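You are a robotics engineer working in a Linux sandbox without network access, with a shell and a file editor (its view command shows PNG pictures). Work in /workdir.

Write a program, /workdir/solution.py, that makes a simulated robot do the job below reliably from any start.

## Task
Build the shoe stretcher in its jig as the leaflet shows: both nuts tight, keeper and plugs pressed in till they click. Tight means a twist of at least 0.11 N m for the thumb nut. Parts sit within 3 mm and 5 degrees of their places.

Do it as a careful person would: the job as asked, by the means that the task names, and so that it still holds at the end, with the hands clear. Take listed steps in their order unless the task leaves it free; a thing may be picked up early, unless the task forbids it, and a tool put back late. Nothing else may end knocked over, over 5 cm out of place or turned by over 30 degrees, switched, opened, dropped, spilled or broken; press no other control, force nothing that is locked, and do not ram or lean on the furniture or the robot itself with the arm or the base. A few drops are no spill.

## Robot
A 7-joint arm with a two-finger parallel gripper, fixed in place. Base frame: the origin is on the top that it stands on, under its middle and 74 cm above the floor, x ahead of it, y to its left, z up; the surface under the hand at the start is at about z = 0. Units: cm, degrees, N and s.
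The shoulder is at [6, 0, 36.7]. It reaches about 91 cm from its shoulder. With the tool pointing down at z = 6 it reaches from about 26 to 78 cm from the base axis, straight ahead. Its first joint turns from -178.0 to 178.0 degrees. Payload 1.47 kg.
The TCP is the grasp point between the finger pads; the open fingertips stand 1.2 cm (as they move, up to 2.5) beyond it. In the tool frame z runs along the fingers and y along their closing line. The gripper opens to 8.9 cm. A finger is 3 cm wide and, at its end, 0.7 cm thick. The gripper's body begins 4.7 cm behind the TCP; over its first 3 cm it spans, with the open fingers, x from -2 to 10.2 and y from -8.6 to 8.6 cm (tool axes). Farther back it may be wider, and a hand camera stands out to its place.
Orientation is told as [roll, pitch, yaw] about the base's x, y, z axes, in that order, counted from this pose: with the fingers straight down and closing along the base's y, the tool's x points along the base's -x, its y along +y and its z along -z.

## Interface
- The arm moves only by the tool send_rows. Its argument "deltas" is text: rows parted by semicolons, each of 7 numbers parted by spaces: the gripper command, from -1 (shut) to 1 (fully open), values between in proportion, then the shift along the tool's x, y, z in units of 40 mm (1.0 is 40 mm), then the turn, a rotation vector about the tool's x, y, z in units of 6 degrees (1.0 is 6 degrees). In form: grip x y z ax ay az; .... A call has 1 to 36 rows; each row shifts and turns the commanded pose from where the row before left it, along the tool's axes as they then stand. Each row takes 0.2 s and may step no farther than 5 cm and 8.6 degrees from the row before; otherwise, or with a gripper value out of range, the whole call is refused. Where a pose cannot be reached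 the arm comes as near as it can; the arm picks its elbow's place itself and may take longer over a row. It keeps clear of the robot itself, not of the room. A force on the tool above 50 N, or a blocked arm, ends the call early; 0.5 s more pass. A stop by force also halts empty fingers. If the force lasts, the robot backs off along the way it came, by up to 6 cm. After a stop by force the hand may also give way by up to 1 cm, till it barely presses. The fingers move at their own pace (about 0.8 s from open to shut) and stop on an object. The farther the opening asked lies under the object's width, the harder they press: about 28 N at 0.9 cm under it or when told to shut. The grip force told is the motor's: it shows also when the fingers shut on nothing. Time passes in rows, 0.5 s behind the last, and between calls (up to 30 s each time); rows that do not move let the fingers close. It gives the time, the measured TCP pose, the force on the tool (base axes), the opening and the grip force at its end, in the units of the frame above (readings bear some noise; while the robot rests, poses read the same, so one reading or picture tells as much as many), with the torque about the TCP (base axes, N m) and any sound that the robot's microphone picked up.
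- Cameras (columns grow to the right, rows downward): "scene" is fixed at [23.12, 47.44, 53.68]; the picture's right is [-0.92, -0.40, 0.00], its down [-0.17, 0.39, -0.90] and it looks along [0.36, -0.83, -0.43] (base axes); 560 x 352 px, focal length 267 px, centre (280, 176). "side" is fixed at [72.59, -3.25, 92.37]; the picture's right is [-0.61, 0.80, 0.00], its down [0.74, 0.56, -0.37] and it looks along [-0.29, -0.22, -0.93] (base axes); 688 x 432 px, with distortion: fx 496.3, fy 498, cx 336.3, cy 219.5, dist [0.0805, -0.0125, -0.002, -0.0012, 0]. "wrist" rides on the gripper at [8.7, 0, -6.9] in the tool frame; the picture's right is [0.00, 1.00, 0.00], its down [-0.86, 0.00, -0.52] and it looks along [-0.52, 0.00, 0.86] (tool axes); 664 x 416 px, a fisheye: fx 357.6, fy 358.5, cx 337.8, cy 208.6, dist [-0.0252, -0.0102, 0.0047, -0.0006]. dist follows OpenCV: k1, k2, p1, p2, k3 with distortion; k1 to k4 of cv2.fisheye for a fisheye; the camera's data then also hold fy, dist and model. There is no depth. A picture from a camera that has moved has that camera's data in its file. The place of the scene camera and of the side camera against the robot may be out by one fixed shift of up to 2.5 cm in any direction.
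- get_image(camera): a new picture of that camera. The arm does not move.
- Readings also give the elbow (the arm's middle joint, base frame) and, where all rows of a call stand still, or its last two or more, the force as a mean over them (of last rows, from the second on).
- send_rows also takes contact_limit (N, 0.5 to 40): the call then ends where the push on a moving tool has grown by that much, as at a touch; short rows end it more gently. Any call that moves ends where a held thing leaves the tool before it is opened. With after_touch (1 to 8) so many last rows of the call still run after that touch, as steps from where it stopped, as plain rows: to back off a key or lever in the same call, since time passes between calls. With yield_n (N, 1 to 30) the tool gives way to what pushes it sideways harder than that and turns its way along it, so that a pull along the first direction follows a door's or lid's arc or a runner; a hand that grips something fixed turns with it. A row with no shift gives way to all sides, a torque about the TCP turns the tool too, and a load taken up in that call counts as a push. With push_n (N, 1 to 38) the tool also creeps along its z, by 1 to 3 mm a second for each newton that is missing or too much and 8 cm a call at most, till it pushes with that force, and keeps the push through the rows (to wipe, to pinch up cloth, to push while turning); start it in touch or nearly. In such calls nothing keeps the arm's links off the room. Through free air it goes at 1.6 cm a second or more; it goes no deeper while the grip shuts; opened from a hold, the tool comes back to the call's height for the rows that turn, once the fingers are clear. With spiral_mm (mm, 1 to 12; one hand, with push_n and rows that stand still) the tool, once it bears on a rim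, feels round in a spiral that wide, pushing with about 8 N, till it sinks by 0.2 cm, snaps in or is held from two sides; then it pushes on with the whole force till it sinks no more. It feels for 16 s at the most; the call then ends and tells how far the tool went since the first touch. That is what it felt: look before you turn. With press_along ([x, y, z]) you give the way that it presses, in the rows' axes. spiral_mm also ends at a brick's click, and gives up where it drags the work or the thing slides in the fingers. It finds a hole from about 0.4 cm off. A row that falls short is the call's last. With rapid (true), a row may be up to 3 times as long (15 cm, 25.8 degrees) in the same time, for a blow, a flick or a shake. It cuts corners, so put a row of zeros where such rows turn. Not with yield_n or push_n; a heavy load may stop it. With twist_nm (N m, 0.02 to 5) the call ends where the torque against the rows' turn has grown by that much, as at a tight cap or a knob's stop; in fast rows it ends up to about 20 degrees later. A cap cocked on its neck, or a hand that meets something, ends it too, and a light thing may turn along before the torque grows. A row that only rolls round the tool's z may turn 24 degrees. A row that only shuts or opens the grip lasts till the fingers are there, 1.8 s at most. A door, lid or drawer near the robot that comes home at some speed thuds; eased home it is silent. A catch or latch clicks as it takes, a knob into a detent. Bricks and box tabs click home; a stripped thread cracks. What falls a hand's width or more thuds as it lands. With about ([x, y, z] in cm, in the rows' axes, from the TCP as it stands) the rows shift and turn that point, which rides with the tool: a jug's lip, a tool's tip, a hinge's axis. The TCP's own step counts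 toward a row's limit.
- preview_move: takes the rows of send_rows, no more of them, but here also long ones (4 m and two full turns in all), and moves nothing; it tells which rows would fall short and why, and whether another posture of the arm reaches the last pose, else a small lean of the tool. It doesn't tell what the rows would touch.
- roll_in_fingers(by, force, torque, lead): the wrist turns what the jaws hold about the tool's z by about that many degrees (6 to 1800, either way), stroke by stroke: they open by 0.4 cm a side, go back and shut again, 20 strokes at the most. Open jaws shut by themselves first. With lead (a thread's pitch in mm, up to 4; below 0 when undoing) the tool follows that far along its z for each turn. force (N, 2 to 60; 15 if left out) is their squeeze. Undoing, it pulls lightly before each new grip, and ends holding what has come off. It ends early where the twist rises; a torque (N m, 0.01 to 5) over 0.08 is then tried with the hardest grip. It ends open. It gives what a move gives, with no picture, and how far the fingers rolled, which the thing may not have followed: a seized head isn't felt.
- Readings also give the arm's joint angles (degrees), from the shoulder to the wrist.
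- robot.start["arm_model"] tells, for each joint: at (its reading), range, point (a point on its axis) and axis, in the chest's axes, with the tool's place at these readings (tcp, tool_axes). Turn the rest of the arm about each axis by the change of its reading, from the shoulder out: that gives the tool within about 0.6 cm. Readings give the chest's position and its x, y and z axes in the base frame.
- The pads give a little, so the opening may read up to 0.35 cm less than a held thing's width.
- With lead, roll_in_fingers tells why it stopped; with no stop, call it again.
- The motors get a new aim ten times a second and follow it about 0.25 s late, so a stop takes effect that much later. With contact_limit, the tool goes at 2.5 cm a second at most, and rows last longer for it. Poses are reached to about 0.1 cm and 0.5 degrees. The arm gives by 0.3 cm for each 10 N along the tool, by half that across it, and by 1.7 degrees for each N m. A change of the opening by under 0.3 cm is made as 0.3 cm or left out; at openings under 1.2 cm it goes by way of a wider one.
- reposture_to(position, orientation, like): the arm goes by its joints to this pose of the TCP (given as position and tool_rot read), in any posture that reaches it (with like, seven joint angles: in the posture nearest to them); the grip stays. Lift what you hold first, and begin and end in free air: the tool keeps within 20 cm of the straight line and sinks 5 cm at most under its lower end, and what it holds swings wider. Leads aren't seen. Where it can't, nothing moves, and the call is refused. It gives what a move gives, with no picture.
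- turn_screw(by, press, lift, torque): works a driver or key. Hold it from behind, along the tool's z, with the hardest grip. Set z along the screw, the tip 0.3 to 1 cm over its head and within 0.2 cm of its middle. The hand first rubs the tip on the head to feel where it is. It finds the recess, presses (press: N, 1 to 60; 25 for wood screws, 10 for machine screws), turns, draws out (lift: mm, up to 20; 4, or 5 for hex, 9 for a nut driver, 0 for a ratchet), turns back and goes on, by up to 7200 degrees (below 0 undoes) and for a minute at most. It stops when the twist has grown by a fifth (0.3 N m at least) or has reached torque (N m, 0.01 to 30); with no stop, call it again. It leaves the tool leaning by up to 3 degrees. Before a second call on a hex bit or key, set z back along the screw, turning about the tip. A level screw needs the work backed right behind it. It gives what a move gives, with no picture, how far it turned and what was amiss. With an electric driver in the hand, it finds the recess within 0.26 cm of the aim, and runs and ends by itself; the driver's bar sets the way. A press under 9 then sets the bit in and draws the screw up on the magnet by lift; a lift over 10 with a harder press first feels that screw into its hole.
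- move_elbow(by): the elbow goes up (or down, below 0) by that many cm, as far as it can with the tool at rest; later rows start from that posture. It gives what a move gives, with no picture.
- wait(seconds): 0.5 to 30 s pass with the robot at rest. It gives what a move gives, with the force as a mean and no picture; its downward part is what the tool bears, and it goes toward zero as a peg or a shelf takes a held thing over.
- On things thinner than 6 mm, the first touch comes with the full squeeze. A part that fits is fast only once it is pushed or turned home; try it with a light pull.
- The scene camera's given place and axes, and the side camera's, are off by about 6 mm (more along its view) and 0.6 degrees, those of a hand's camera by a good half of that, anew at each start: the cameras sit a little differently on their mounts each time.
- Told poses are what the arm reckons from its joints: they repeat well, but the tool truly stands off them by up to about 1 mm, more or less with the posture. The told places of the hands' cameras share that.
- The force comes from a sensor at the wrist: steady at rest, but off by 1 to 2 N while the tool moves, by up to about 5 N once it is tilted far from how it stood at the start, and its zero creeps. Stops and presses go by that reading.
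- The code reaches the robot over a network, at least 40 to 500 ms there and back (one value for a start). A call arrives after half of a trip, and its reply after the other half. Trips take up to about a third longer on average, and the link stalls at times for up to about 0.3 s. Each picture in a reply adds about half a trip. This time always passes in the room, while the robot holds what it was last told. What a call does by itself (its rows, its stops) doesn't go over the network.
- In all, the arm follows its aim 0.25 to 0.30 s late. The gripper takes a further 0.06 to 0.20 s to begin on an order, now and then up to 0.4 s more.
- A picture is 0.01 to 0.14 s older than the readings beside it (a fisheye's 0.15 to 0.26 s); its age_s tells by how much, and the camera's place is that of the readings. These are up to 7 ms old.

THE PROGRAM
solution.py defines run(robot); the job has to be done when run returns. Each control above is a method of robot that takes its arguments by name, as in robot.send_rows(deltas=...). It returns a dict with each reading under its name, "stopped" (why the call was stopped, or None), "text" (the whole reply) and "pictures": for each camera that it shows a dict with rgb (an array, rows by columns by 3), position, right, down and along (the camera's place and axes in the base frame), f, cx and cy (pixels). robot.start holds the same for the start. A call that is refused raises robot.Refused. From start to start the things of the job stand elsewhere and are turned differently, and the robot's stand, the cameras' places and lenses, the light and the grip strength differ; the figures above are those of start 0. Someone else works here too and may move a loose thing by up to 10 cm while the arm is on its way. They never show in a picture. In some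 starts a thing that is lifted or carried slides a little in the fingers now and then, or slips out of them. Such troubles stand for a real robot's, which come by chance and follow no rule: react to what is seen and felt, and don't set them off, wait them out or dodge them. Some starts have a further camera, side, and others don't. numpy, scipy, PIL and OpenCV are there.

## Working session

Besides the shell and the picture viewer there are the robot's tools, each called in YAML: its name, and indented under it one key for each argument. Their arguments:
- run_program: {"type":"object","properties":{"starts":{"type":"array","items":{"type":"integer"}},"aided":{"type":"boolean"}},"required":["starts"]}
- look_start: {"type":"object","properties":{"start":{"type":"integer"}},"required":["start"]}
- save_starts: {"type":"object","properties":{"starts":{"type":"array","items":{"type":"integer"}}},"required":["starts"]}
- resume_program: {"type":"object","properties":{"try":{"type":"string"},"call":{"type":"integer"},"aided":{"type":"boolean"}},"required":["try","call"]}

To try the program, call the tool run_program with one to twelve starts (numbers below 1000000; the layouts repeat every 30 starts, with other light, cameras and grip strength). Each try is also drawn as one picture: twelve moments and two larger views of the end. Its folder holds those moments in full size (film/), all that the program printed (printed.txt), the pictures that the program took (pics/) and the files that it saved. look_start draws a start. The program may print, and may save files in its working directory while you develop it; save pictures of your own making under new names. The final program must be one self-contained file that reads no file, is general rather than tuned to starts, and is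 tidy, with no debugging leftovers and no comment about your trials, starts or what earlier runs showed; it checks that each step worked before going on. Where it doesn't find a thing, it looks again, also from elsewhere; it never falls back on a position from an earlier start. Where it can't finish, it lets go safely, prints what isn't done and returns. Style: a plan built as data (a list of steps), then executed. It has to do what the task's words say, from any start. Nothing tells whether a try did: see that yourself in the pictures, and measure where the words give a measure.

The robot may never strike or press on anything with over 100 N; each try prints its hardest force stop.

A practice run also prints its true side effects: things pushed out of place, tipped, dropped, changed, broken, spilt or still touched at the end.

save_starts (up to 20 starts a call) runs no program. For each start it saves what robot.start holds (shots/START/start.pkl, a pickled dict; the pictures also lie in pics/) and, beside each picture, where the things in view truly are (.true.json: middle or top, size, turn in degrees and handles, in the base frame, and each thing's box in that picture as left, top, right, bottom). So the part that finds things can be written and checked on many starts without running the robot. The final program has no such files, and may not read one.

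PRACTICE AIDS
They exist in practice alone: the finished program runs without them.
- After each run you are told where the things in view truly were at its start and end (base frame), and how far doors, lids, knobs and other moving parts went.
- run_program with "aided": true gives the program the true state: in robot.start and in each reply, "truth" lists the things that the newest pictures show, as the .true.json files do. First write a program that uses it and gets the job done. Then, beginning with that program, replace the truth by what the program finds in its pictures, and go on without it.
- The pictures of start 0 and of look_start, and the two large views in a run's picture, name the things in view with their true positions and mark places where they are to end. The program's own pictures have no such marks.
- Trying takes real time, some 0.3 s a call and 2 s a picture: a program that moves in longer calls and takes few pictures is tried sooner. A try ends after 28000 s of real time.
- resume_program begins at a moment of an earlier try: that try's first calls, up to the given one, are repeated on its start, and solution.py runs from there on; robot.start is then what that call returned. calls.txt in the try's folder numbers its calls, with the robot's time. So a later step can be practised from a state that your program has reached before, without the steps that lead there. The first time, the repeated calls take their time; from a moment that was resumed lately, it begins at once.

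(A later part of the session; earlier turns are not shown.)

```bash
cd /workdir; ls dev dev/src; wc -l dev/src/*.py
```

```text
dev:
all.txt
base.py
c1.py
c2.py
c3.py
collect.py
colours.pkl
jig_cam.pkl
jig_tool.pkl
jig_tp.pkl
jigfit.py
lay.py
ld.py
leaf.py
m2.py
m3.py
m4.py
m5.py
m6.py
m7.py
m_scene0.png
m_scene1.png
m_scene2.png
m_side0.png
m_side1.png
m_side2.png
m_toe.py
m_wrist0.png
m_wrist1.png
m_wrist2.png
mm.py
mont.py
o.png
o2.png
src
t_big.py
t_ik.py
toes.pkl
vt.py

dev/src:
00_head.py
10_arm.py
20_view.py
30_jig.py
35_shapes.py
40_space.py
45_find.py
50_hand.py
  105 dev/src/00_head.py
   65 dev/src/10_arm.py
  162 dev/src/20_view.py
   89 dev/src/30_jig.py
  124 dev/src/35_shapes.py
   87 dev/src/40_space.py
  296 dev/src/45_find.py
  134 dev/src/50_hand.py
 1062 total
```

```bash
cd /workdir; cat dev/src/00_head.py dev/src/10_arm.py dev/src/20_view.py
```

```text
"""Builds the shoe stretcher in its jig. Units: cm, N and, inside the program, radians."""
import math
from dataclasses import dataclass, field

import cv2
import numpy as np
from scipy import ndimage
from scipy.optimize import least_squares
from scipy.spatial.transform import Rotation

X, Y, Z = np.eye(3)
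DOWN = np.diag([-1.0, 1.0, -1.0])
rad = np.radians


class Trouble(Exception):
    """A step did not work as planned."""


def unit(v):
    v = np.asarray(v, float)
    return v / np.maximum(np.linalg.norm(v, axis=-1, keepdims=True), 1e-12)


def turn(rotvec):
    return Rotation.from_rotvec(rotvec).as_matrix()


def turn_of(matrix):
    return Rotation.from_matrix(matrix).as_rotvec()


def wrap(angle):
    return (angle + np.pi) % (2 * np.pi) - np.pi


def pose(position=(0, 0, 0), rotation=np.eye(3)):
    """A 4 x 4 pose, or a stack of them."""
    position, rotation = np.asarray(position, float), np.asarray(rotation, float)
    out = np.zeros(np.broadcast_shapes(position.shape[:-1], rotation.shape[:-2]) + (4, 4))
    out[..., :3, :3], out[..., :3, 3], out[..., 3, 3] = rotation, position, 1.0
    return out


def flat(x, y, z=0.0, yaw=0.0):
    return pose((x, y, z), turn(Z * yaw))


def inv(T):
    back = np.swapaxes(T[..., :3, :3], -1, -2)
    return pose(-(back @ T[..., :3, 3:])[..., 0], back)


def apply(T, points):
    return np.asarray(points, float) @ np.swapaxes(T[..., :3, :3], -1, -2) + (
        T[:3, 3] if T.ndim == 2 else T[..., None, :3, 3])


def shifted(T, by):
    return pose(T[..., :3, 3] + by, T[..., :3, :3])


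def yaw_of(T):
    return np.arctan2(T[..., 1, 0], T[..., 0, 0])


def tilt_of(T):
    return np.arccos(np.clip(T[..., 2, 2], -1, 1))


def gap(A, B):
    """Distance and angle between two poses."""
    return np.linalg.norm(A[:3, 3] - B[:3, 3]), np.linalg.norm(turn_of(A[:3, :3].T @ B[:3, :3]))


def between(A, B, share):
    """Poses on the straight way from A to B."""
    share = np.asarray(share, float)[:, None]
    return pose(A[:3, 3] + share * (B[:3, 3] - A[:3, 3]), A[:3, :3] @ turn(share * turn_of(A[:3, :3].T @ B[:3, :3])))


def hand_axes(yaw, pitch=0.0, roll=0.0):
    """Tool axes: fingers down, pitched (above 0 lifts the camera), rolled, then turned about the vertical."""
    yaw, pitch, roll = (np.asarray(a, float)[..., None] for a in (yaw, pitch, roll))
    return turn(yaw * Z) @ turn(roll * X) @ turn(pitch * Y) @ DOWN


def box(x, y, z):
    return np.array([(a, b, c) for a in x for b in y for c in z], float)


def ring(radius, z, count=16, at=(0, 0)):
    angle = np.arange(count) * 2 * np.pi / count
    return np.c_[at[0] + radius * np.cos(angle), at[1] + radius * np.sin(angle), np.full(count, z)]


def prism(polygon, low, high):
    return np.array([(x, y, z) for z in (low, high) for x, y in np.asarray(polygon)[:, :2]], float)


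def turned(*levels, count=20, at=(0, 0)):
    """A round piece about an upright axis, from (radius, z) pairs."""
    return np.concatenate([ring(radius * 1.005, z, count, at) for radius, z in levels])


# ---------------------------------------------------------------- the arm

FULL_OPENING = 8.89
PLATE = ((-13.7, 13.9), (-13.0, 21.7), (7.3, 10.1))
CAMERA_MOUNT = pose((8.65, 0, -6.87), [[0, -0.8563, -0.5165], [1, 0, 0], [0, -0.5165, 0.8563]])


def tip_depth(opening):
    """How far the fingertips stand beyond the TCP at an opening."""
    swing = np.arcsin(0.6448 - (FULL_OPENING - opening) / 11.0)
    return 5.5 * np.cos(swing) - 3.0


class Chain:
    """The arm's kinematics, for many postures at a time."""

    def __init__(self, start):
        model = start['arm_model']
        chest = np.array(start['chest position'], float)
        self.rest = rad(model['at'])
        self.low, self.high = rad(model['range']).T
        self.points = np.array(model['point']) + chest
        self.axes = unit(model['axis'])
        self.tool = pose(np.array(model['tcp']) + chest, turn(turn_of(np.array(model['tool_axes']).T)))
        self.shoulder = self.points[0]
        self.cross = np.array([np.cross(np.eye(3), a) for a in self.axes])

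    def forward(self, q):
        """Tool poses, and the joints' points and axes."""
        R, t = np.broadcast_to(np.eye(3), (len(q), 3, 3)), np.zeros((len(q), 3))
        points, axes = np.empty((len(q), 7, 3)), np.empty((len(q), 7, 3))
        sin, cos = np.sin(q - self.rest), np.cos(q - self.rest)
        for j, K in enumerate(self.cross):
            points[:, j], axes[:, j] = R @ self.points[j] + t, R @ self.axes[j]
            R = R @ (np.eye(3) + sin[:, j, None, None] * K + (1 - cos[:, j, None, None]) * (K @ K))
            t = points[:, j] - R @ self.points[j]
        return pose(t, R) @ self.tool, points, axes

    def azimuth(self, T):
        return np.arctan2(T[..., 1, 3] - self.shoulder[1], T[..., 0, 3] - self.shoulder[0])

    def solve(self, goals, seed=None, rounds=24):
        """Elbow-up postures for tool poses, and whether each is reached with room to spare in the joints."""
        if seed is None:
            wrist = shifted(goals, -20 * goals[:, :3, 2])
            q = np.tile(rad([0, 20, 0, 120, 0, 45, 0]), (len(goals), 1))
            q[:, 0] = self.azimuth(wrist)
            q[:, 6] = wrap(q[:, 0] - np.arctan2(-goals[:, 0, 1], goals[:, 1, 1]) + np.pi)
        else:
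            q = np.array(np.broadcast_to(seed, (len(goals), 7)))
        damping = np.diag([1, 1, 40, 1, 1, 1, 1]) * 1.5
        for _ in range(rounds):
            T, points, axes = self.forward(q)
            miss = np.c_[goals[:, :3, 3] - T[:, :3, 3], 20 * turn_of(goals[:, :3, :3] @ np.swapaxes(T[:, :3, :3], 1, 2))]
            Jt = np.concatenate([np.cross(axes, T[:, None, :3, 3] - points), 20 * axes], 2)
            pull = (Jt @ miss[..., None])[..., 0]
            pull[:, 2] -= 0.3 * damping[2, 2] * q[:, 2]
            step = np.linalg.solve(Jt @ np.swapaxes(Jt, 1, 2) + damping, pull[..., None])[..., 0]
            q = q + step * np.minimum(1, 0.5 / np.maximum(abs(step).max(1, keepdims=True), 1e-9))
            q[:, 6] = wrap(q[:, 6])
            q[:, :6] = np.clip(q[:, :6], np.maximum(self.low, rad([-175, -116, -175, 30, -175, -95, -175]))[:6], self.high[:6])
        spare = np.minimum(q - self.low, self.high - q)
        return q, (np.linalg.norm(miss, axis=1) < 0.15) & (spare.min(1) > rad(6))


# ---------------------------------------------------------------- pictures

def soft(value):
    return 0.5 + 0.5 * np.tanh(0.5 * value)


@dataclass
class Lens:
    """What all pictures share: the camera's place on the tool, gains that undo its colour cast, the grey pockets."""
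    mount: np.ndarray = field(default_factory=CAMERA_MOUNT.copy)
    gains: np.ndarray = field(default_factory=lambda: np.ones(3, np.float32))
    pockets: list = field(default_factory=list)


class View:
    """One picture of the wrist camera."""

    def __init__(self, picture, hand, opening, lens):
        self.rgb = np.asarray(picture['rgb'], np.float32)
        self.focal = np.array([picture['f'], picture.get('fy', picture['f'])])
        self.centre = np.array([picture['cx'], picture['cy']])
        self.dist = np.asarray(picture['dist'], float)
        self.hand, self.opening, self.lens = hand, opening, lens
        self.size = np.array(self.rgb.shape[1::-1])
        self.cache = {}

    @property
    def camera(self):
        return self.hand @ self.lens.mount

    @property
    def eye(self):
        return self.camera[:3, 3]

    def bend(self, angle):
        a2, k = angle * angle, self.dist
        return 1 + a2 * (k[0] + a2 * (k[1] + a2 * (k[2] + a2 * k[3])))

    def project(self, points):
        camera = self.camera
        local = (points - camera[:3, 3]) @ camera[:3, :3]
        radius = np.maximum(np.hypot(local[..., 0], local[..., 1]), 1e-9)
        angle = np.minimum(np.arctan2(radius, local[..., 2]), 1.35)
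        return self.centre + self.focal * local[..., :2] * (angle * self.bend(angle) / radius)[..., None]

    def rays(self, pixels):
        m = (np.asarray(pixels, float) - self.centre) / self.focal
        bent = np.maximum(np.linalg.norm(m, axis=-1), 1e-9)
        angle = bent
        for _ in range(6):
            angle = bent / self.bend(angle)
        return np.concatenate([m * (np.sin(angle) / bent)[..., None], np.cos(angle)[..., None]], -1) @ self.camera[:3, :3].T

    def at_height(self, pixels, z):
        rays = self.rays(pixels)
        return self.eye + rays * ((z - self.eye[2]) / np.minimum(rays[..., 2], -1e-3))[..., None]

    @staticmethod
    def read(image, pixels, outside=0.0):
        pixels = np.asarray(pixels, np.float32)
        grid = pixels if pixels.ndim == 3 else pixels.reshape(1, -1, 2)
        values = cv2.remap(image, grid, None, cv2.INTER_LINEAR, borderValue=(outside,) * 4)
        return values.reshape(pixels.shape[:-1] + image.shape[2:])

    def mask(self, pieces, grow=0):
        """1 where the picture shows any of these convex pieces."""
        mask, axis = np.zeros(self.rgb.shape[:2], np.uint8), self.camera[:3, 2]
        for piece in pieces:
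            if (unit(piece - self.eye) @ axis).max() > 0.3:
                cv2.fillConvexPoly(mask, np.int32(16 * cv2.convexHull(np.float32(self.project(piece)))), 1, shift=4)
        return cv2.dilate(mask, np.ones((2 * grow + 1,) * 2, np.uint8))

    @property
    def clear(self):
        """1 where the picture shows the room and not the fingers or the lens's rim."""
        if 'clear' not in self.cache:
            disc = cv2.circle(np.zeros(self.rgb.shape[:2], np.uint8), np.int32(self.centre).tolist(), int(self.focal[0]), 1, -1)
            fingers = self.mask([apply(self.hand, piece) for piece in finger_pieces(self.opening)], 2)
            self.cache['clear'] = np.float32(cv2.erode(disc, np.ones((5, 5), np.uint8), borderValue=0) > fingers)
        return self.cache['clear']

    def sees(self, points):
        return (self.read(self.clear, self.project(points)) > 0.99) & ~behind_stand(self.eye, points)

    @property
    def green(self):
        if 'green' not in self.cache:
            self.cache['green'] = self.rgb @ np.float32([-0.385, 1, -0.615])
        return self.cache['green']

    def layer(self, name):
        """For each pixel: how well it fits a material's colour, its log brightness, or how much it is a dark spot."""
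        if name not in self.cache:
            rgb = cv2.GaussianBlur(self.rgb, (0, 0), 0.7)
            r, light, b = cv2.split(np.log(rgb * self.lens.gains + 4))
            redder, warmer = r - light, light - b
            grey = soft((0.18 - np.hypot(redder, warmer + 0.03)) / 0.025)
            glare = soft((rgb[..., 1] - 238) / 3) * np.maximum(soft((rgb[..., 2] - 222) / 4), soft((warmer - 0.42) / 0.02))
            bright = np.log(rgb @ np.float32([0.5, 0.4, 0.1]) + 10)
            blurs = [cv2.GaussianBlur(bright, (0, 0), s) for s in (0.9, 1.5, 2.5, 4.2, 7.0)]
            spot = np.max([wide - fine for fine, wide in zip(blurs, blurs[2:])], 0)
            dark, steel = soft((4.85 - light) / 0.07), np.maximum(grey * soft((light - 3.9) / 0.08), glare)
            if self.lens.pockets:
                pocket = self.mask(self.lens.pockets, 2) > 0
                size = int(np.clip(2.8 * self.scale(self.lens.pockets[0].mean(0)), 9, 91)) | 1
                shade = cv2.morphologyEx(light, cv2.MORPH_BLACKHAT, np.ones((size, size), np.uint8))
                dark, steel = np.where(pocket, soft((shade - 0.33) / 0.05), dark), np.where(pocket, 0.45 * steel, steel)
            self.cache.update(
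                bright=bright, spot=np.clip(spot / 0.25, 0, 1), black=grey * dark, steel=steel,
                brass=np.maximum(soft((warmer - 0.52 - 0.3 * np.maximum(0, 4.4 - light)) / 0.035), 0.7 * glare),
                red=soft((redder - warmer - 0.27) / 0.035) * soft((redder - 0.3) / 0.03),
                wood=soft((light - 4.72) / 0.12 + np.minimum(0.035 - redder + warmer, 0.1) / 0.025)
                * soft((redder - 0.07) / 0.015) * soft((0.52 - warmer) / 0.03))
        return self.cache[name]

    def value(self, name, points, unseen=0.0):
        return np.where(self.sees(points), self.read(self.layer(name), self.project(points)), unseen)

    def scale(self, point):
        """Pixels to a cm at a point."""
        return self.focal[0] / np.linalg.norm(point - self.eye, axis=-1)


def behind_stand(eye, points):
    """Whether the robot's plate hides points from an eye."""
    hidden = False
    for z in (PLATE[2][0], PLATE[2][1]):
        share = np.clip((z - points[..., 2:]) / np.maximum(eye[2] - points[..., 2:], 1e-3), 0, 1)
        x, y, _ = np.moveaxis(points + share * (eye - points), -1, 0)
        hidden = hidden | (x > PLATE[0][0]) & (x < PLATE[0][1]) & (y > PLATE[1][0]) & (y < PLATE[1][1])
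    return hidden


def finger_pieces(opening):
    """Convex pieces that cover the fingers and their links, in the tool frame."""
    half, tip = opening / 2, tip_depth(opening)
    pieces = [box((-1.5, 1.5), (half, half + 0.7), (tip, tip - 4.6)),
              box((-0.9, 0.9), (half, half + 1.45), (tip - 1.5, tip - 4.6)),
              np.r_[box((-1.6, 1.6), (half + 0.2, half + 2.2), (tip - 3.9, tip - 6.5)),
                    box((-1.6, 1.6), (half + 0.2, half + 4.6), (tip - 5.6, tip - 6.5))]]
    return [piece * (1, side, 1) for piece in pieces for side in (1, -1)]


def steepest(view, image, pixels, normals, reach):
    """Offsets along the normals to where the image falls fastest, and how fast it falls there."""
    steps = np.arange(-reach - 1, reach + 1.1, 0.5)
    line = pixels[:, None] + steps[:, None] * normals[:, None]
    fall = -2 * ndimage.gaussian_filter1d(view.read(image, line), 1.5, axis=1, order=1, mode='nearest')
    best = np.clip((fall * (1 - 0.3 * (steps / reach) ** 2)).argmax(1), 1, len(steps) - 2)
    before, peak, after = (fall[np.arange(len(fall)), best + k] for k in (-1, 0, 1))
    offset = steps[best] + np.clip(0.25 * (before - after) / np.minimum(before - 2 * peak + after, -1e-6), -0.5, 0.5)
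    return offset, np.where(abs(offset) < reach, peak, 0.0)


def image_normals(view, points, tangents, outward):
    """Pixels of edge points, and the unit normals of their edges there, pointing outward."""
    pixels = view.project(points)
    along = view.project(points + 0.02 * tangents) - pixels
    normals = unit(np.stack([along[:, 1], -along[:, 0]], 1))
    return pixels, normals * np.sign(((view.project(points + 0.02 * outward) - pixels) * normals).sum(1))[:, None]
```

```bash
cd /workdir; cat dev/src/30_jig.py dev/src/35_shapes.py dev/src/40_space.py
```

```text
# ---------------------------------------------------------------- the jig, and the camera's mount

JIG_TOP, POCKET_FLOOR = 1.6, 1.2
JIG_GREEN = np.array([82, 125, 102])
JIG_OUTLINE = np.array([(-17, -6), (17, -6), (17, 6), (-17, 6)], float)
TOE_POCKET = np.array([(-1.57, 0.82), (15.05, 0.82), (15.02, 1.36), (14.25, 2.64), (13.52, 3.34), (12.46, 3.94),
                       (11.42, 4.27), (10.44, 4.45), (8.82, 4.57), (7.26, 4.54), (2.24, 3.99), (-1.57, 3.56)])
HEEL_POCKET = np.array([(-10.02, -2.77), (-10.02, 2.77), (-12.7, 2.77), (-13.46, 2.62), (-14.1, 2.35), (-14.9, 1.65),
                        (-15.3, 1.02), (-15.52, 0), (-15.3, -1.02), (-14.9, -1.65), (-14.1, -2.35), (-13.46, -2.62),
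                        (-12.7, -2.77)])
POCKETS = [TOE_POCKET, TOE_POCKET[::-1] * (1, -1), HEEL_POCKET]


def along_polygon(polygon, step):
    """Points on a counter-clockwise polygon, with their tangents and outward normals, at z = 0."""
    points, tangents = [], []
    for a, b in zip(polygon, np.roll(polygon, -1, 0)):
        count = max(1, int(np.linalg.norm(b - a) / step))
        points += [a + (b - a) * (k + 0.5) / count for k in range(count)]
        tangents += [unit(b - a)] * count
    points, tangents = (np.c_[np.array(v), np.zeros(len(v))] for v in (points, tangents))
    return points, tangents, np.cross(tangents, Z)


JIG_EDGES = [np.concatenate(v) for v in zip(along_polygon(JIG_OUTLINE, 0.4),
                                            *(along_polygon(p[::-1], 0.4) for p in POCKETS))]


def spot_jig(views):
    """The jig's rough pose, by matching its green top in the pictures; None if they don't show it."""
    scale, corner = 1.5, np.array([-40.0, -90.0])
    grid = np.stack(np.meshgrid(np.arange(220), np.arange(270)), -1) / scale + corner
    grid = np.concatenate([grid, np.full(grid.shape[:2] + (1,), JIG_TOP)], -1)
    votes, seen = 0.0, 1e-3
    for view in views:
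        pixels = view.project(grid)
        clear = view.read(view.clear, pixels)
        votes = votes + clear * view.read(np.float32(view.green > 0.065 * view.rgb.sum(2) + 2), pixels)
        seen = seen + clear
    green = np.float32(np.where(seen > 0.5, 2 * votes / seen - 1, 0))
    best = (0.0, None)
    for yaw in rad(np.arange(0, 360, 3)):
        kernel = np.zeros((65, 65), np.float32)
        for polygon, value in [(JIG_OUTLINE * (1.12, 1.35), -1), (JIG_OUTLINE, 1)] + [(p, -1) for p in POCKETS]:
            corners = polygon @ turn(Z * yaw)[:2, :2].T * scale + 32
            cv2.fillPoly(kernel, [np.int32(corners * 16)], value, shift=4)
        kernel = np.where(kernel > 0, 0.5 / (kernel > 0).sum(), 0.5 * kernel / (kernel < 0).sum())
        _, score, _, (col, row) = cv2.minMaxLoc(cv2.filter2D(green, -1, np.float32(kernel), borderType=cv2.BORDER_CONSTANT))
        if score > best[0]:
            best = score, flat(*grid[row, col, :2], 0, yaw)
    return best[1] if best[0] > 0.55 else None


def calibrate(views, jig, lens):
    """Fits the jig's pose and the camera's mount to the jig's edges, and the gains to its green; gives the pose."""
    mount, (points, tangents, outward) = lens.mount, JIG_EDGES
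    points = points + Z * JIG_TOP
    state = np.r_[jig[:2, 3], yaw_of(jig), mount[:3, 3] - CAMERA_MOUNT[:3, 3], turn_of(CAMERA_MOUNT[:3, :3].T @ mount[:3, :3])]
    spread = np.r_[[0.35] * 3, [rad(0.35)] * 3]

    def placed(values):
        mount[:] = pose(CAMERA_MOUNT[:3, 3] + values[3:6], CAMERA_MOUNT[:3, :3] @ turn(values[6:]))
        return flat(values[0], values[1], 0, values[2])

    def misses(values):
        T = placed(values)
        return np.concatenate([((view.project(apply(T, model)) - pixels) * normals).sum(1)
                               for view, model, pixels, normals in marks] + [3 * values[3:] / spread])

    for reach in (1.3, 0.8, 0.4, 0.25, 0.15, 0.15):
        jig, marks = placed(state), []
        for view in views:
            world = apply(jig, points)
            pixels, normals = image_normals(view, world, tangents @ jig[:3, :3].T, outward @ jig[:3, :3].T)
            span = max(2.5, reach * view.focal[0] / np.linalg.norm(view.eye - jig[:3, 3]))
            offset, fall = steepest(view, view.green, pixels, normals, span)
            good = view.sees(world) & (fall > max(1.5, 0.4 * np.percentile(fall, 70)))
            marks.append((view, points[good], (pixels + offset[:, None] * normals)[good], normals[good]))
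        state = least_squares(misses, state, loss='soft_l1', f_scale=0.4, x_scale='jac', max_nfev=12).x
    jig = placed(state)
    patch = apply(jig, box(np.arange(-9, -2, 0.7), np.arange(-5, 5.5), [JIG_TOP]))
    green = np.concatenate([view.read(view.rgb, view.project(patch))[view.sees(patch)] for view in views])
    lens.gains = np.float32(JIG_GREEN / np.median(green, 0))
    lens.pockets = [apply(jig, prism(pocket, POCKET_FLOOR, JIG_TOP)) for pocket in POCKETS]
    for view in views:
        view.cache.clear()
    return jig


# ---------------------------------------------------------------- the things' shapes

@dataclass
class Grip:
    """A place to pinch a thing. The jaws close along `across`, or in any direction square to `around`."""
    centre: tuple
    width: float
    pieces: tuple
    across: np.ndarray = None
    around: np.ndarray = None
    depths: tuple = (0.5,)
    slides: tuple = (0.0,)
    exact: bool = True


@dataclass(eq=False)
class Shape:
    """Convex pieces with the colour that outlines them, dark holes that face up, and points of known colour."""
    name: str
    pieces: list
    centre: tuple
    holes: np.ndarray = field(default_factory=lambda: np.zeros((0, 3)))
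    samples: list = field(default_factory=list)
    grips: list = field(default_factory=list)
    rests: tuple = (0,)
    round: bool = False

    def __post_init__(self):
        self.centre, self.holes = np.array(self.centre, float), np.array(self.holes, float)
        self.points = np.concatenate([piece for piece, _ in self.pieces])
        self.size = np.linalg.norm(self.points - self.centre, axis=1).max()
        self.colour = self.pieces[0][1]


def lying(*levels, count=16):
    """A round piece about the x axis, from (radius, x) pairs."""
    return turned(*levels, count=count)[:, [2, 0, 1]]


def toe_shape(side):
    """A toe half; its rounded side faces side * y."""
    def section(x, top):
        width = np.interp(x, [-8.25, 0.5, 2.1, 3.7, 4.7, 5.7, 6.75, 7.45, 8.25], [2.6, 3.55, 3.6, 3.47, 3.29, 2.95, 2.35, 1.66, 0.4])
        return [(x, side * (y - 1.8), z) for y, z in
                [(0, 0), (width, 0), (width, top - 1.2), (0.88 * width, top - 0.35), (0.62 * width, top), (0, top)]]

    def loft(*stations):
        return np.concatenate([section(x, top) for x, top in stations]), None

    mirror = np.array([1, side, 1])
    stud = np.array([5.55, -0.5, 0]) * mirror
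    top = np.r_[box((-7.6, -5.4), (-1.3, -0.2), [2.6]), box((-4.1, -1.9), (-1.3, 0), [4.0]), box((1.2, 3.4, 4.6), (-1.3, 0.6), [2.6])]
    return Shape('toe half', [loft((-8.25, 2.6), (0.5, 2.6), (2.1, 2.6), (3.7, 2.6), (4.7, 2.6), (5.7, 2.6), (6.95, 2.6), (8.25, 1.8)),
                              loft((-4.75, 4.0), (-1.35, 4.0), (0.75, 2.6)),
                              (turned((0.21, 2.6), (0.21, 4.3), count=8, at=stud), None)],
                 (-0.7, -0.2 * side, 1.5), np.array([(-3.03, -0.49, 4.07), (-6.43, -0.59, 2.67), (2.17, -0.1, 2.67)]) * mirror,
                 [(top * mirror, 'wood', 1.0)],
                 [Grip((2.0, 0, 1.3), 3.6, (0, 1), across=Y, depths=(0.65,)),
                  Grip((-3.0, -0.2 * side, 2.6), 3.3, (0, 1), across=Y, depths=(0.8,), exact=False),
                  Grip((-6.3, -0.35 * side, 1.5), 3.0, (0, 1), across=Y, depths=(0.7,), exact=False),
                  Grip(stud + Z * 3.6, 0.42, (2,), around=Z, depths=(0.4, 0.7), slides=(0, -0.6, 0.6, -1.0, 1.0), exact=False)])


def heel_shape():
    back = ring(2.7, 0, 24)[6:19]
    top = box((-1.3, -0.2, 2.1), (-1.9, -1.1, 1.1, 1.9), [4.5])
    return Shape('heel block', [(prism(np.r_[back, [(2.7, -2.7, 0), (2.7, 2.7, 0)]], 0, 4.5), None)], (0.3, 0, 2.2),
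                 [(0.9, 1.6, 4.57), (0.9, -1.6, 4.57)],
                 [(top, 'wood', 1.2), (box((3.3, 3.8), (-2, -1, 1, 2), [4.5]), 'wood', -0.3),
                  (box((-1.5, -0.5, 0.5, 1.5), [0], [4.5]), 'spot', 0.3)],
                 [Grip((1.0, 0, 3.0), 5.4, (0,), across=Y, depths=(1.0,)), Grip((0, 0, 2.8), 5.4, (0,), across=X, depths=(1.0,))])


def spindle_shape():
    yoke = np.array([(8.0, -0.85), (9.25, -2.9), (10.8, -2.9), (10.8, 2.9), (9.25, 2.9), (8.0, 0.85)])
    cuts = np.r_[np.linspace(-7.7, 0.3, 5), np.linspace(1.4, 8.0, 5)]
    rod = [(lying((0.41, a), (0.41, b), count=12), 'steel') for a, b in zip(cuts, cuts[1:]) if b != 1.4]
    pins = [(turned((0.27, -0.6), (0.27, -1.2), (0.17, -1.45), count=8, at=(9.9, y)), None) for y in (-2.1, 2.1)]
    return Shape('spindle', [(lying((0.95, -10.8), (1.25, -10.5), (1.25, -8.6), (0.7, -7.7)), 'red'),
                             (lying((1.48, 0.35), (1.48, 1.35), count=20), 'brass'), (prism(yoke, 0.6, 0.6), 'steel'),
                             (prism(yoke, -0.6, 0.55), None)] + rod + pins, (0.85, 0, 0),
                 samples=[(box([-9.4], [0], [0]), 'red', 1.0), (box([0.85], (-0.9, 0, 0.9), [0]), 'brass', 1.5),
                          (box((-6, -4, -2, 3, 5, 7), [0], [0]), 'steel', 1.0), (box((9.3, 10.3), (-2.2, -1, 1, 2.2), [0.6]), 'steel', 1.0)],
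                 grips=[Grip((x, 0, 0), 0.8, tuple(range(4, 12)), around=X, depths=(0.6, 0.9), exact=x > 0) for x in (3.4, 4.6, 5.9, -1.8, -3.5, -5.3)]
                 + [Grip((0.85, 0, 0), 2.95, (1,) + tuple(range(4, 12)), around=X, depths=(0.7,), exact=False)])


def link_shape():
    end = ring(0.9, 0, 20)[:11]
    outline = np.r_[end + 2.2 * Y, -end - 2.2 * Y]
    return Shape('toe link', [(prism(outline, 0.3, 0.4), 'steel'), (prism(outline, 0, 0.3), None)], (0, 0, 0.2),
                 [(0, 2.2, 0.36), (0, -2.2, 0.36)], rests=(0, 180),
                 grips=[Grip((0, 0, 0.2), 1.8, (0, 1), across=X, depths=(0.12, 0.3, 0.5)),
                        Grip((0, 0, 0.2), 6.2, (0, 1), across=Y, depths=(0.12, 0.3, 0.5), exact=False)])


PINCH = dict(depths=(0.25, 0.4, 0.6, 0.9), slides=(0, -0.5, 0.5, -0.9, 0.9, -1.15, 1.15))
TOES = {side: toe_shape(side) for side in (1, -1)}
HEEL, SPINDLE, LINK = heel_shape(), spindle_shape(), link_shape()
KEEPER = Shape('keeper', [(box((-0.9, 0.9), (-2.3, 2.3), (1.0, 1.7)), 'brass')]
               + [(turned((0.27, 1.0), (0.27, 0.25), (0.17, 0), count=10, at=(0, y)), 'brass') for y in (-1.6, 1.6)],
               (0, 0, 1.3), rests=(0, 53, 90, 180),
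               grips=[Grip((0, 0, 1.35), 1.8, (0, 1, 2), across=X, **PINCH), Grip((0, 0, 1.35), 4.6, (0, 1, 2), across=Y, **PINCH)])
NUT = Shape('thumb nut', [(turned((0.76, 0), (0.85, 0.09), (0.85, 0.91), (0.76, 1.0)), 'brass')], (0, 0, 0.5), [(0, 0, 1.0)],
            rests=(0, 90), round=True, grips=[Grip((0, 0, 0.5), 1.7, (0,), around=Z, **PINCH)])
PLUG = Shape('plug', [(turned((0.95, 1.0), (0.95, 1.68), (0.58, 2.0)), 'black'),
                      (turned((0.28, 1.0), (0.28, 0.25), (0.17, 0), count=10), 'black')], (0, 0, 1.42),
             rests=(0, 53, 90, 139, 180), round=True, grips=[Grip((0, 0, 1.35), 1.9, (0, 1), around=Z, **PINCH)])
STRANGERS = [Shape(name, [(turned((radius, 0), (radius, top)), colour)], (0, 0, top / 2), round=True)
             for name, radius, top, colour in [('spacer', 1.4, 1.4, 'brass'), ('knurled nut', 1.7, 1.4, 'black'),
                                               ('drum', 2.5, 5.0, 'black'), ('sleeve', 2.8, 5.0, 'red')]]
BOARD = Shape('parts board', [(box((-21.75, 21.75), (-6.75, 6.75), (0.75, 0.8)), 'wood')]
              + [(box(x, y, (0.8, top)), None) for x, y, top in [
                  ((-19.35, -2.15), (3.8, 5.6), 2.1), ((-11.25, -9.25), (-4.7, -1.7), 2.55), ((0.65, 2.75), (-4.4, -2.0), 2.4),
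                  ((8.1, 9.4), (-1.15, 1.7), 1.7), ((17.9, 19.25), (-2.05, 2.65), 2.1)]], (0, 0, 0.8),
              [(x, 4.72, 2.15) for x in (-18.55, -13.35, -8.15, -2.95)] + [(18.6, y, 2.15) for y in (-1.27, 1.93)],
              [(np.r_[box(np.arange(-21, 22, 3), (-6.1, 6.1), [0.8]), box((-21, 21), np.arange(-6, 7), [0.8])], 'wood', 1.0),
               (np.r_[box(np.arange(-21, 22, 3), (-7.6, 7.4), [0.8]), box((-22.6, 22.6), np.arange(-6, 7), [0.8])], 'wood', -1.0)])
LEAN = turn(X * rad(63))
LEAFLET = Shape('leaflet', [(box((-21, 21), (0, 9), [0]) @ LEAN.T, 'steel')], (0, 0, 0), samples=[
    (np.r_[box(np.arange(-20, 21, 2), [0.6], [0]), box((-20.4, 20.4), np.arange(1, 9), [0])] @ LEAN.T, 'steel', 1.0),
    (np.r_[box(np.arange(-20, 21, 2), [-0.6], [0]), box((-21.8, 21.8), np.arange(1, 9), [0])] @ LEAN.T, 'steel', -1.0)])


# ---------------------------------------------------------------- free space

def filled(corners, step):
    """Points on the edges and faces of a box given by its 8 corners, in the order of box()."""
    c = corners.reshape(2, 2, 2, 3)
    counts = [max(2, math.ceil(np.linalg.norm(e - c[0, 0, 0]) / step) + 1) for e in (c[1, 0, 0], c[0, 1, 0], c[0, 0, 1])]
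    share = np.stack(np.meshgrid(*(np.linspace(0, 1, n) for n in counts), indexing='ij'), -1).reshape(-1, 3)
    share = share[((share == 0) | (share == 1)).any(1)]
    weights = np.stack([1 - share, share], -1)
    return np.einsum('ni,nj,nk,ijkd->nd', weights[:, 0], weights[:, 1], weights[:, 2], c)


def finger_points(opening, narrowest=None, margin=0.1):
    """Points on the fingers, over the way that they close from `opening` to `narrowest`."""
    inner = (opening if narrowest is None else narrowest) / 2
    half, tip = opening / 2, max(tip_depth(opening), tip_depth(2 * inner))
    points = np.r_[filled(box((-1.5 - margin, 1.5 + margin), (inner, half + 0.7 + margin), (tip, tip - 1.5)), 0.45),
                   filled(box((-1.5 - margin, 1.5 + margin), (inner, half + 1.45 + margin), (tip - 1.5, tip - 4.0)), 0.8)]
    return np.r_[points, points * (1, -1, 1)]


def body_points(opening):
    """Points on the fingers' links, the gripper's body and the camera."""
    half, tip = opening / 2, tip_depth(opening)
    return np.concatenate([filled(box((-1.6, 1.6), (-half - 2.2, half + 2.2), (tip - 4.0, tip - 5.6)), 1.6),
                           filled(box((-2, 2), (-half - 4.2, half + 4.2), (tip - 5.9, -8.0)), 1.8),
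                           filled(box((6.8, 10.4), (-2.2, 2.2), (-4.7, -10.0)), 1.8),
                           filled(box((3.0, 9.0), (-1.2, 1.2), (-8.5, -13.0)), 1.8),
                           filled(box((-3.0, 3.0), (-6.0, 6.0), (-8.0, -11.0)), 2.0)]
                          + [ring(4.8, z, 14) for z in np.arange(-11, -26, -2.5)])


BOWL = np.r_[ring(1.0, 0, 12), ring(0.87, -0.5, 10), ring(0.5, -0.87, 6), [-Z]]


def link_points(points):
    """Points on the undersides of the forearm and the wrist, from the joints' points of many postures."""
    elbow, wrist, head = points[:, 3], points[:, 5], points[:, 6]
    balls = [(elbow + (wrist - elbow) * s, 7.5) for s in np.linspace(0, 1, 6)] + [((wrist + head) / 2, 6.0)]
    return np.concatenate([centre[:, None] + radius * BOWL for centre, radius in balls], 1)


class Heights:
    """The height of whatever stands at each spot of the bench."""

    CORNER, CELL, SHAPE = np.array([-40.0, -90.0]), 0.125, (1440, 1200)

    def __init__(self, floor=0.0, cells=None):
        self.cells = np.full(self.SHAPE, floor, np.float32) if cells is None else cells
        self.coarse = None

    def copy(self):
        return Heights(cells=self.cells.copy())

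    def add(self, points, top=None, sunk=False):
        """Enters a convex piece, as high as its highest point; sunk: a hollow with its floor at `top`."""
        hull = cv2.convexHull(np.float32((points[:, :2] - self.CORNER) / self.CELL))[:, 0]
        low = np.clip(np.floor(hull.min(0)).astype(int), 0, self.SHAPE[::-1])
        high = np.clip(np.ceil(hull.max(0)).astype(int) + 1, 0, self.SHAPE[::-1])
        patch = self.cells[low[1]:high[1], low[0]:high[0]]
        if patch.size:
            mask = np.zeros(patch.shape, np.uint8)
            cv2.fillConvexPoly(mask, np.int32((hull - low) * 16), 1, shift=4)
            top = points[:, 2].max() if top is None else top
            patch[mask > 0] = top if sunk else np.maximum(patch[mask > 0], top)
        self.coarse = None

    def at(self, points, wide=False):
        """Heights under points; wide: the greatest within about 1 cm."""
        cells, size = self.cells, self.CELL
        if wide:
            if self.coarse is None:
                self.coarse = cv2.dilate(np.ascontiguousarray(cv2.dilate(cells, np.ones((5, 5)))[::4, ::4]), np.ones((3, 3)))
            cells, size = self.coarse, 4 * size
        index = np.rint((points[..., :2] - self.CORNER) / size).astype(int)
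        return cells[np.clip(index[..., 1], 0, cells.shape[0] - 1), np.clip(index[..., 0], 0, cells.shape[1] - 1)]

    def room(self, points, wide=False):
        """The least height of each set of points over what is under them."""
        return (points[..., 2] - self.at(points, wide)).min(-1)


def robot_stand():
    """The raised plate that carries the arm, the arm's own column and the post behind it."""
    return [box(*PLATE), ring(6.5, 44.0, 16, (6, 0)), ring(4.5, 90.0, 12, (-10, 17))]
```

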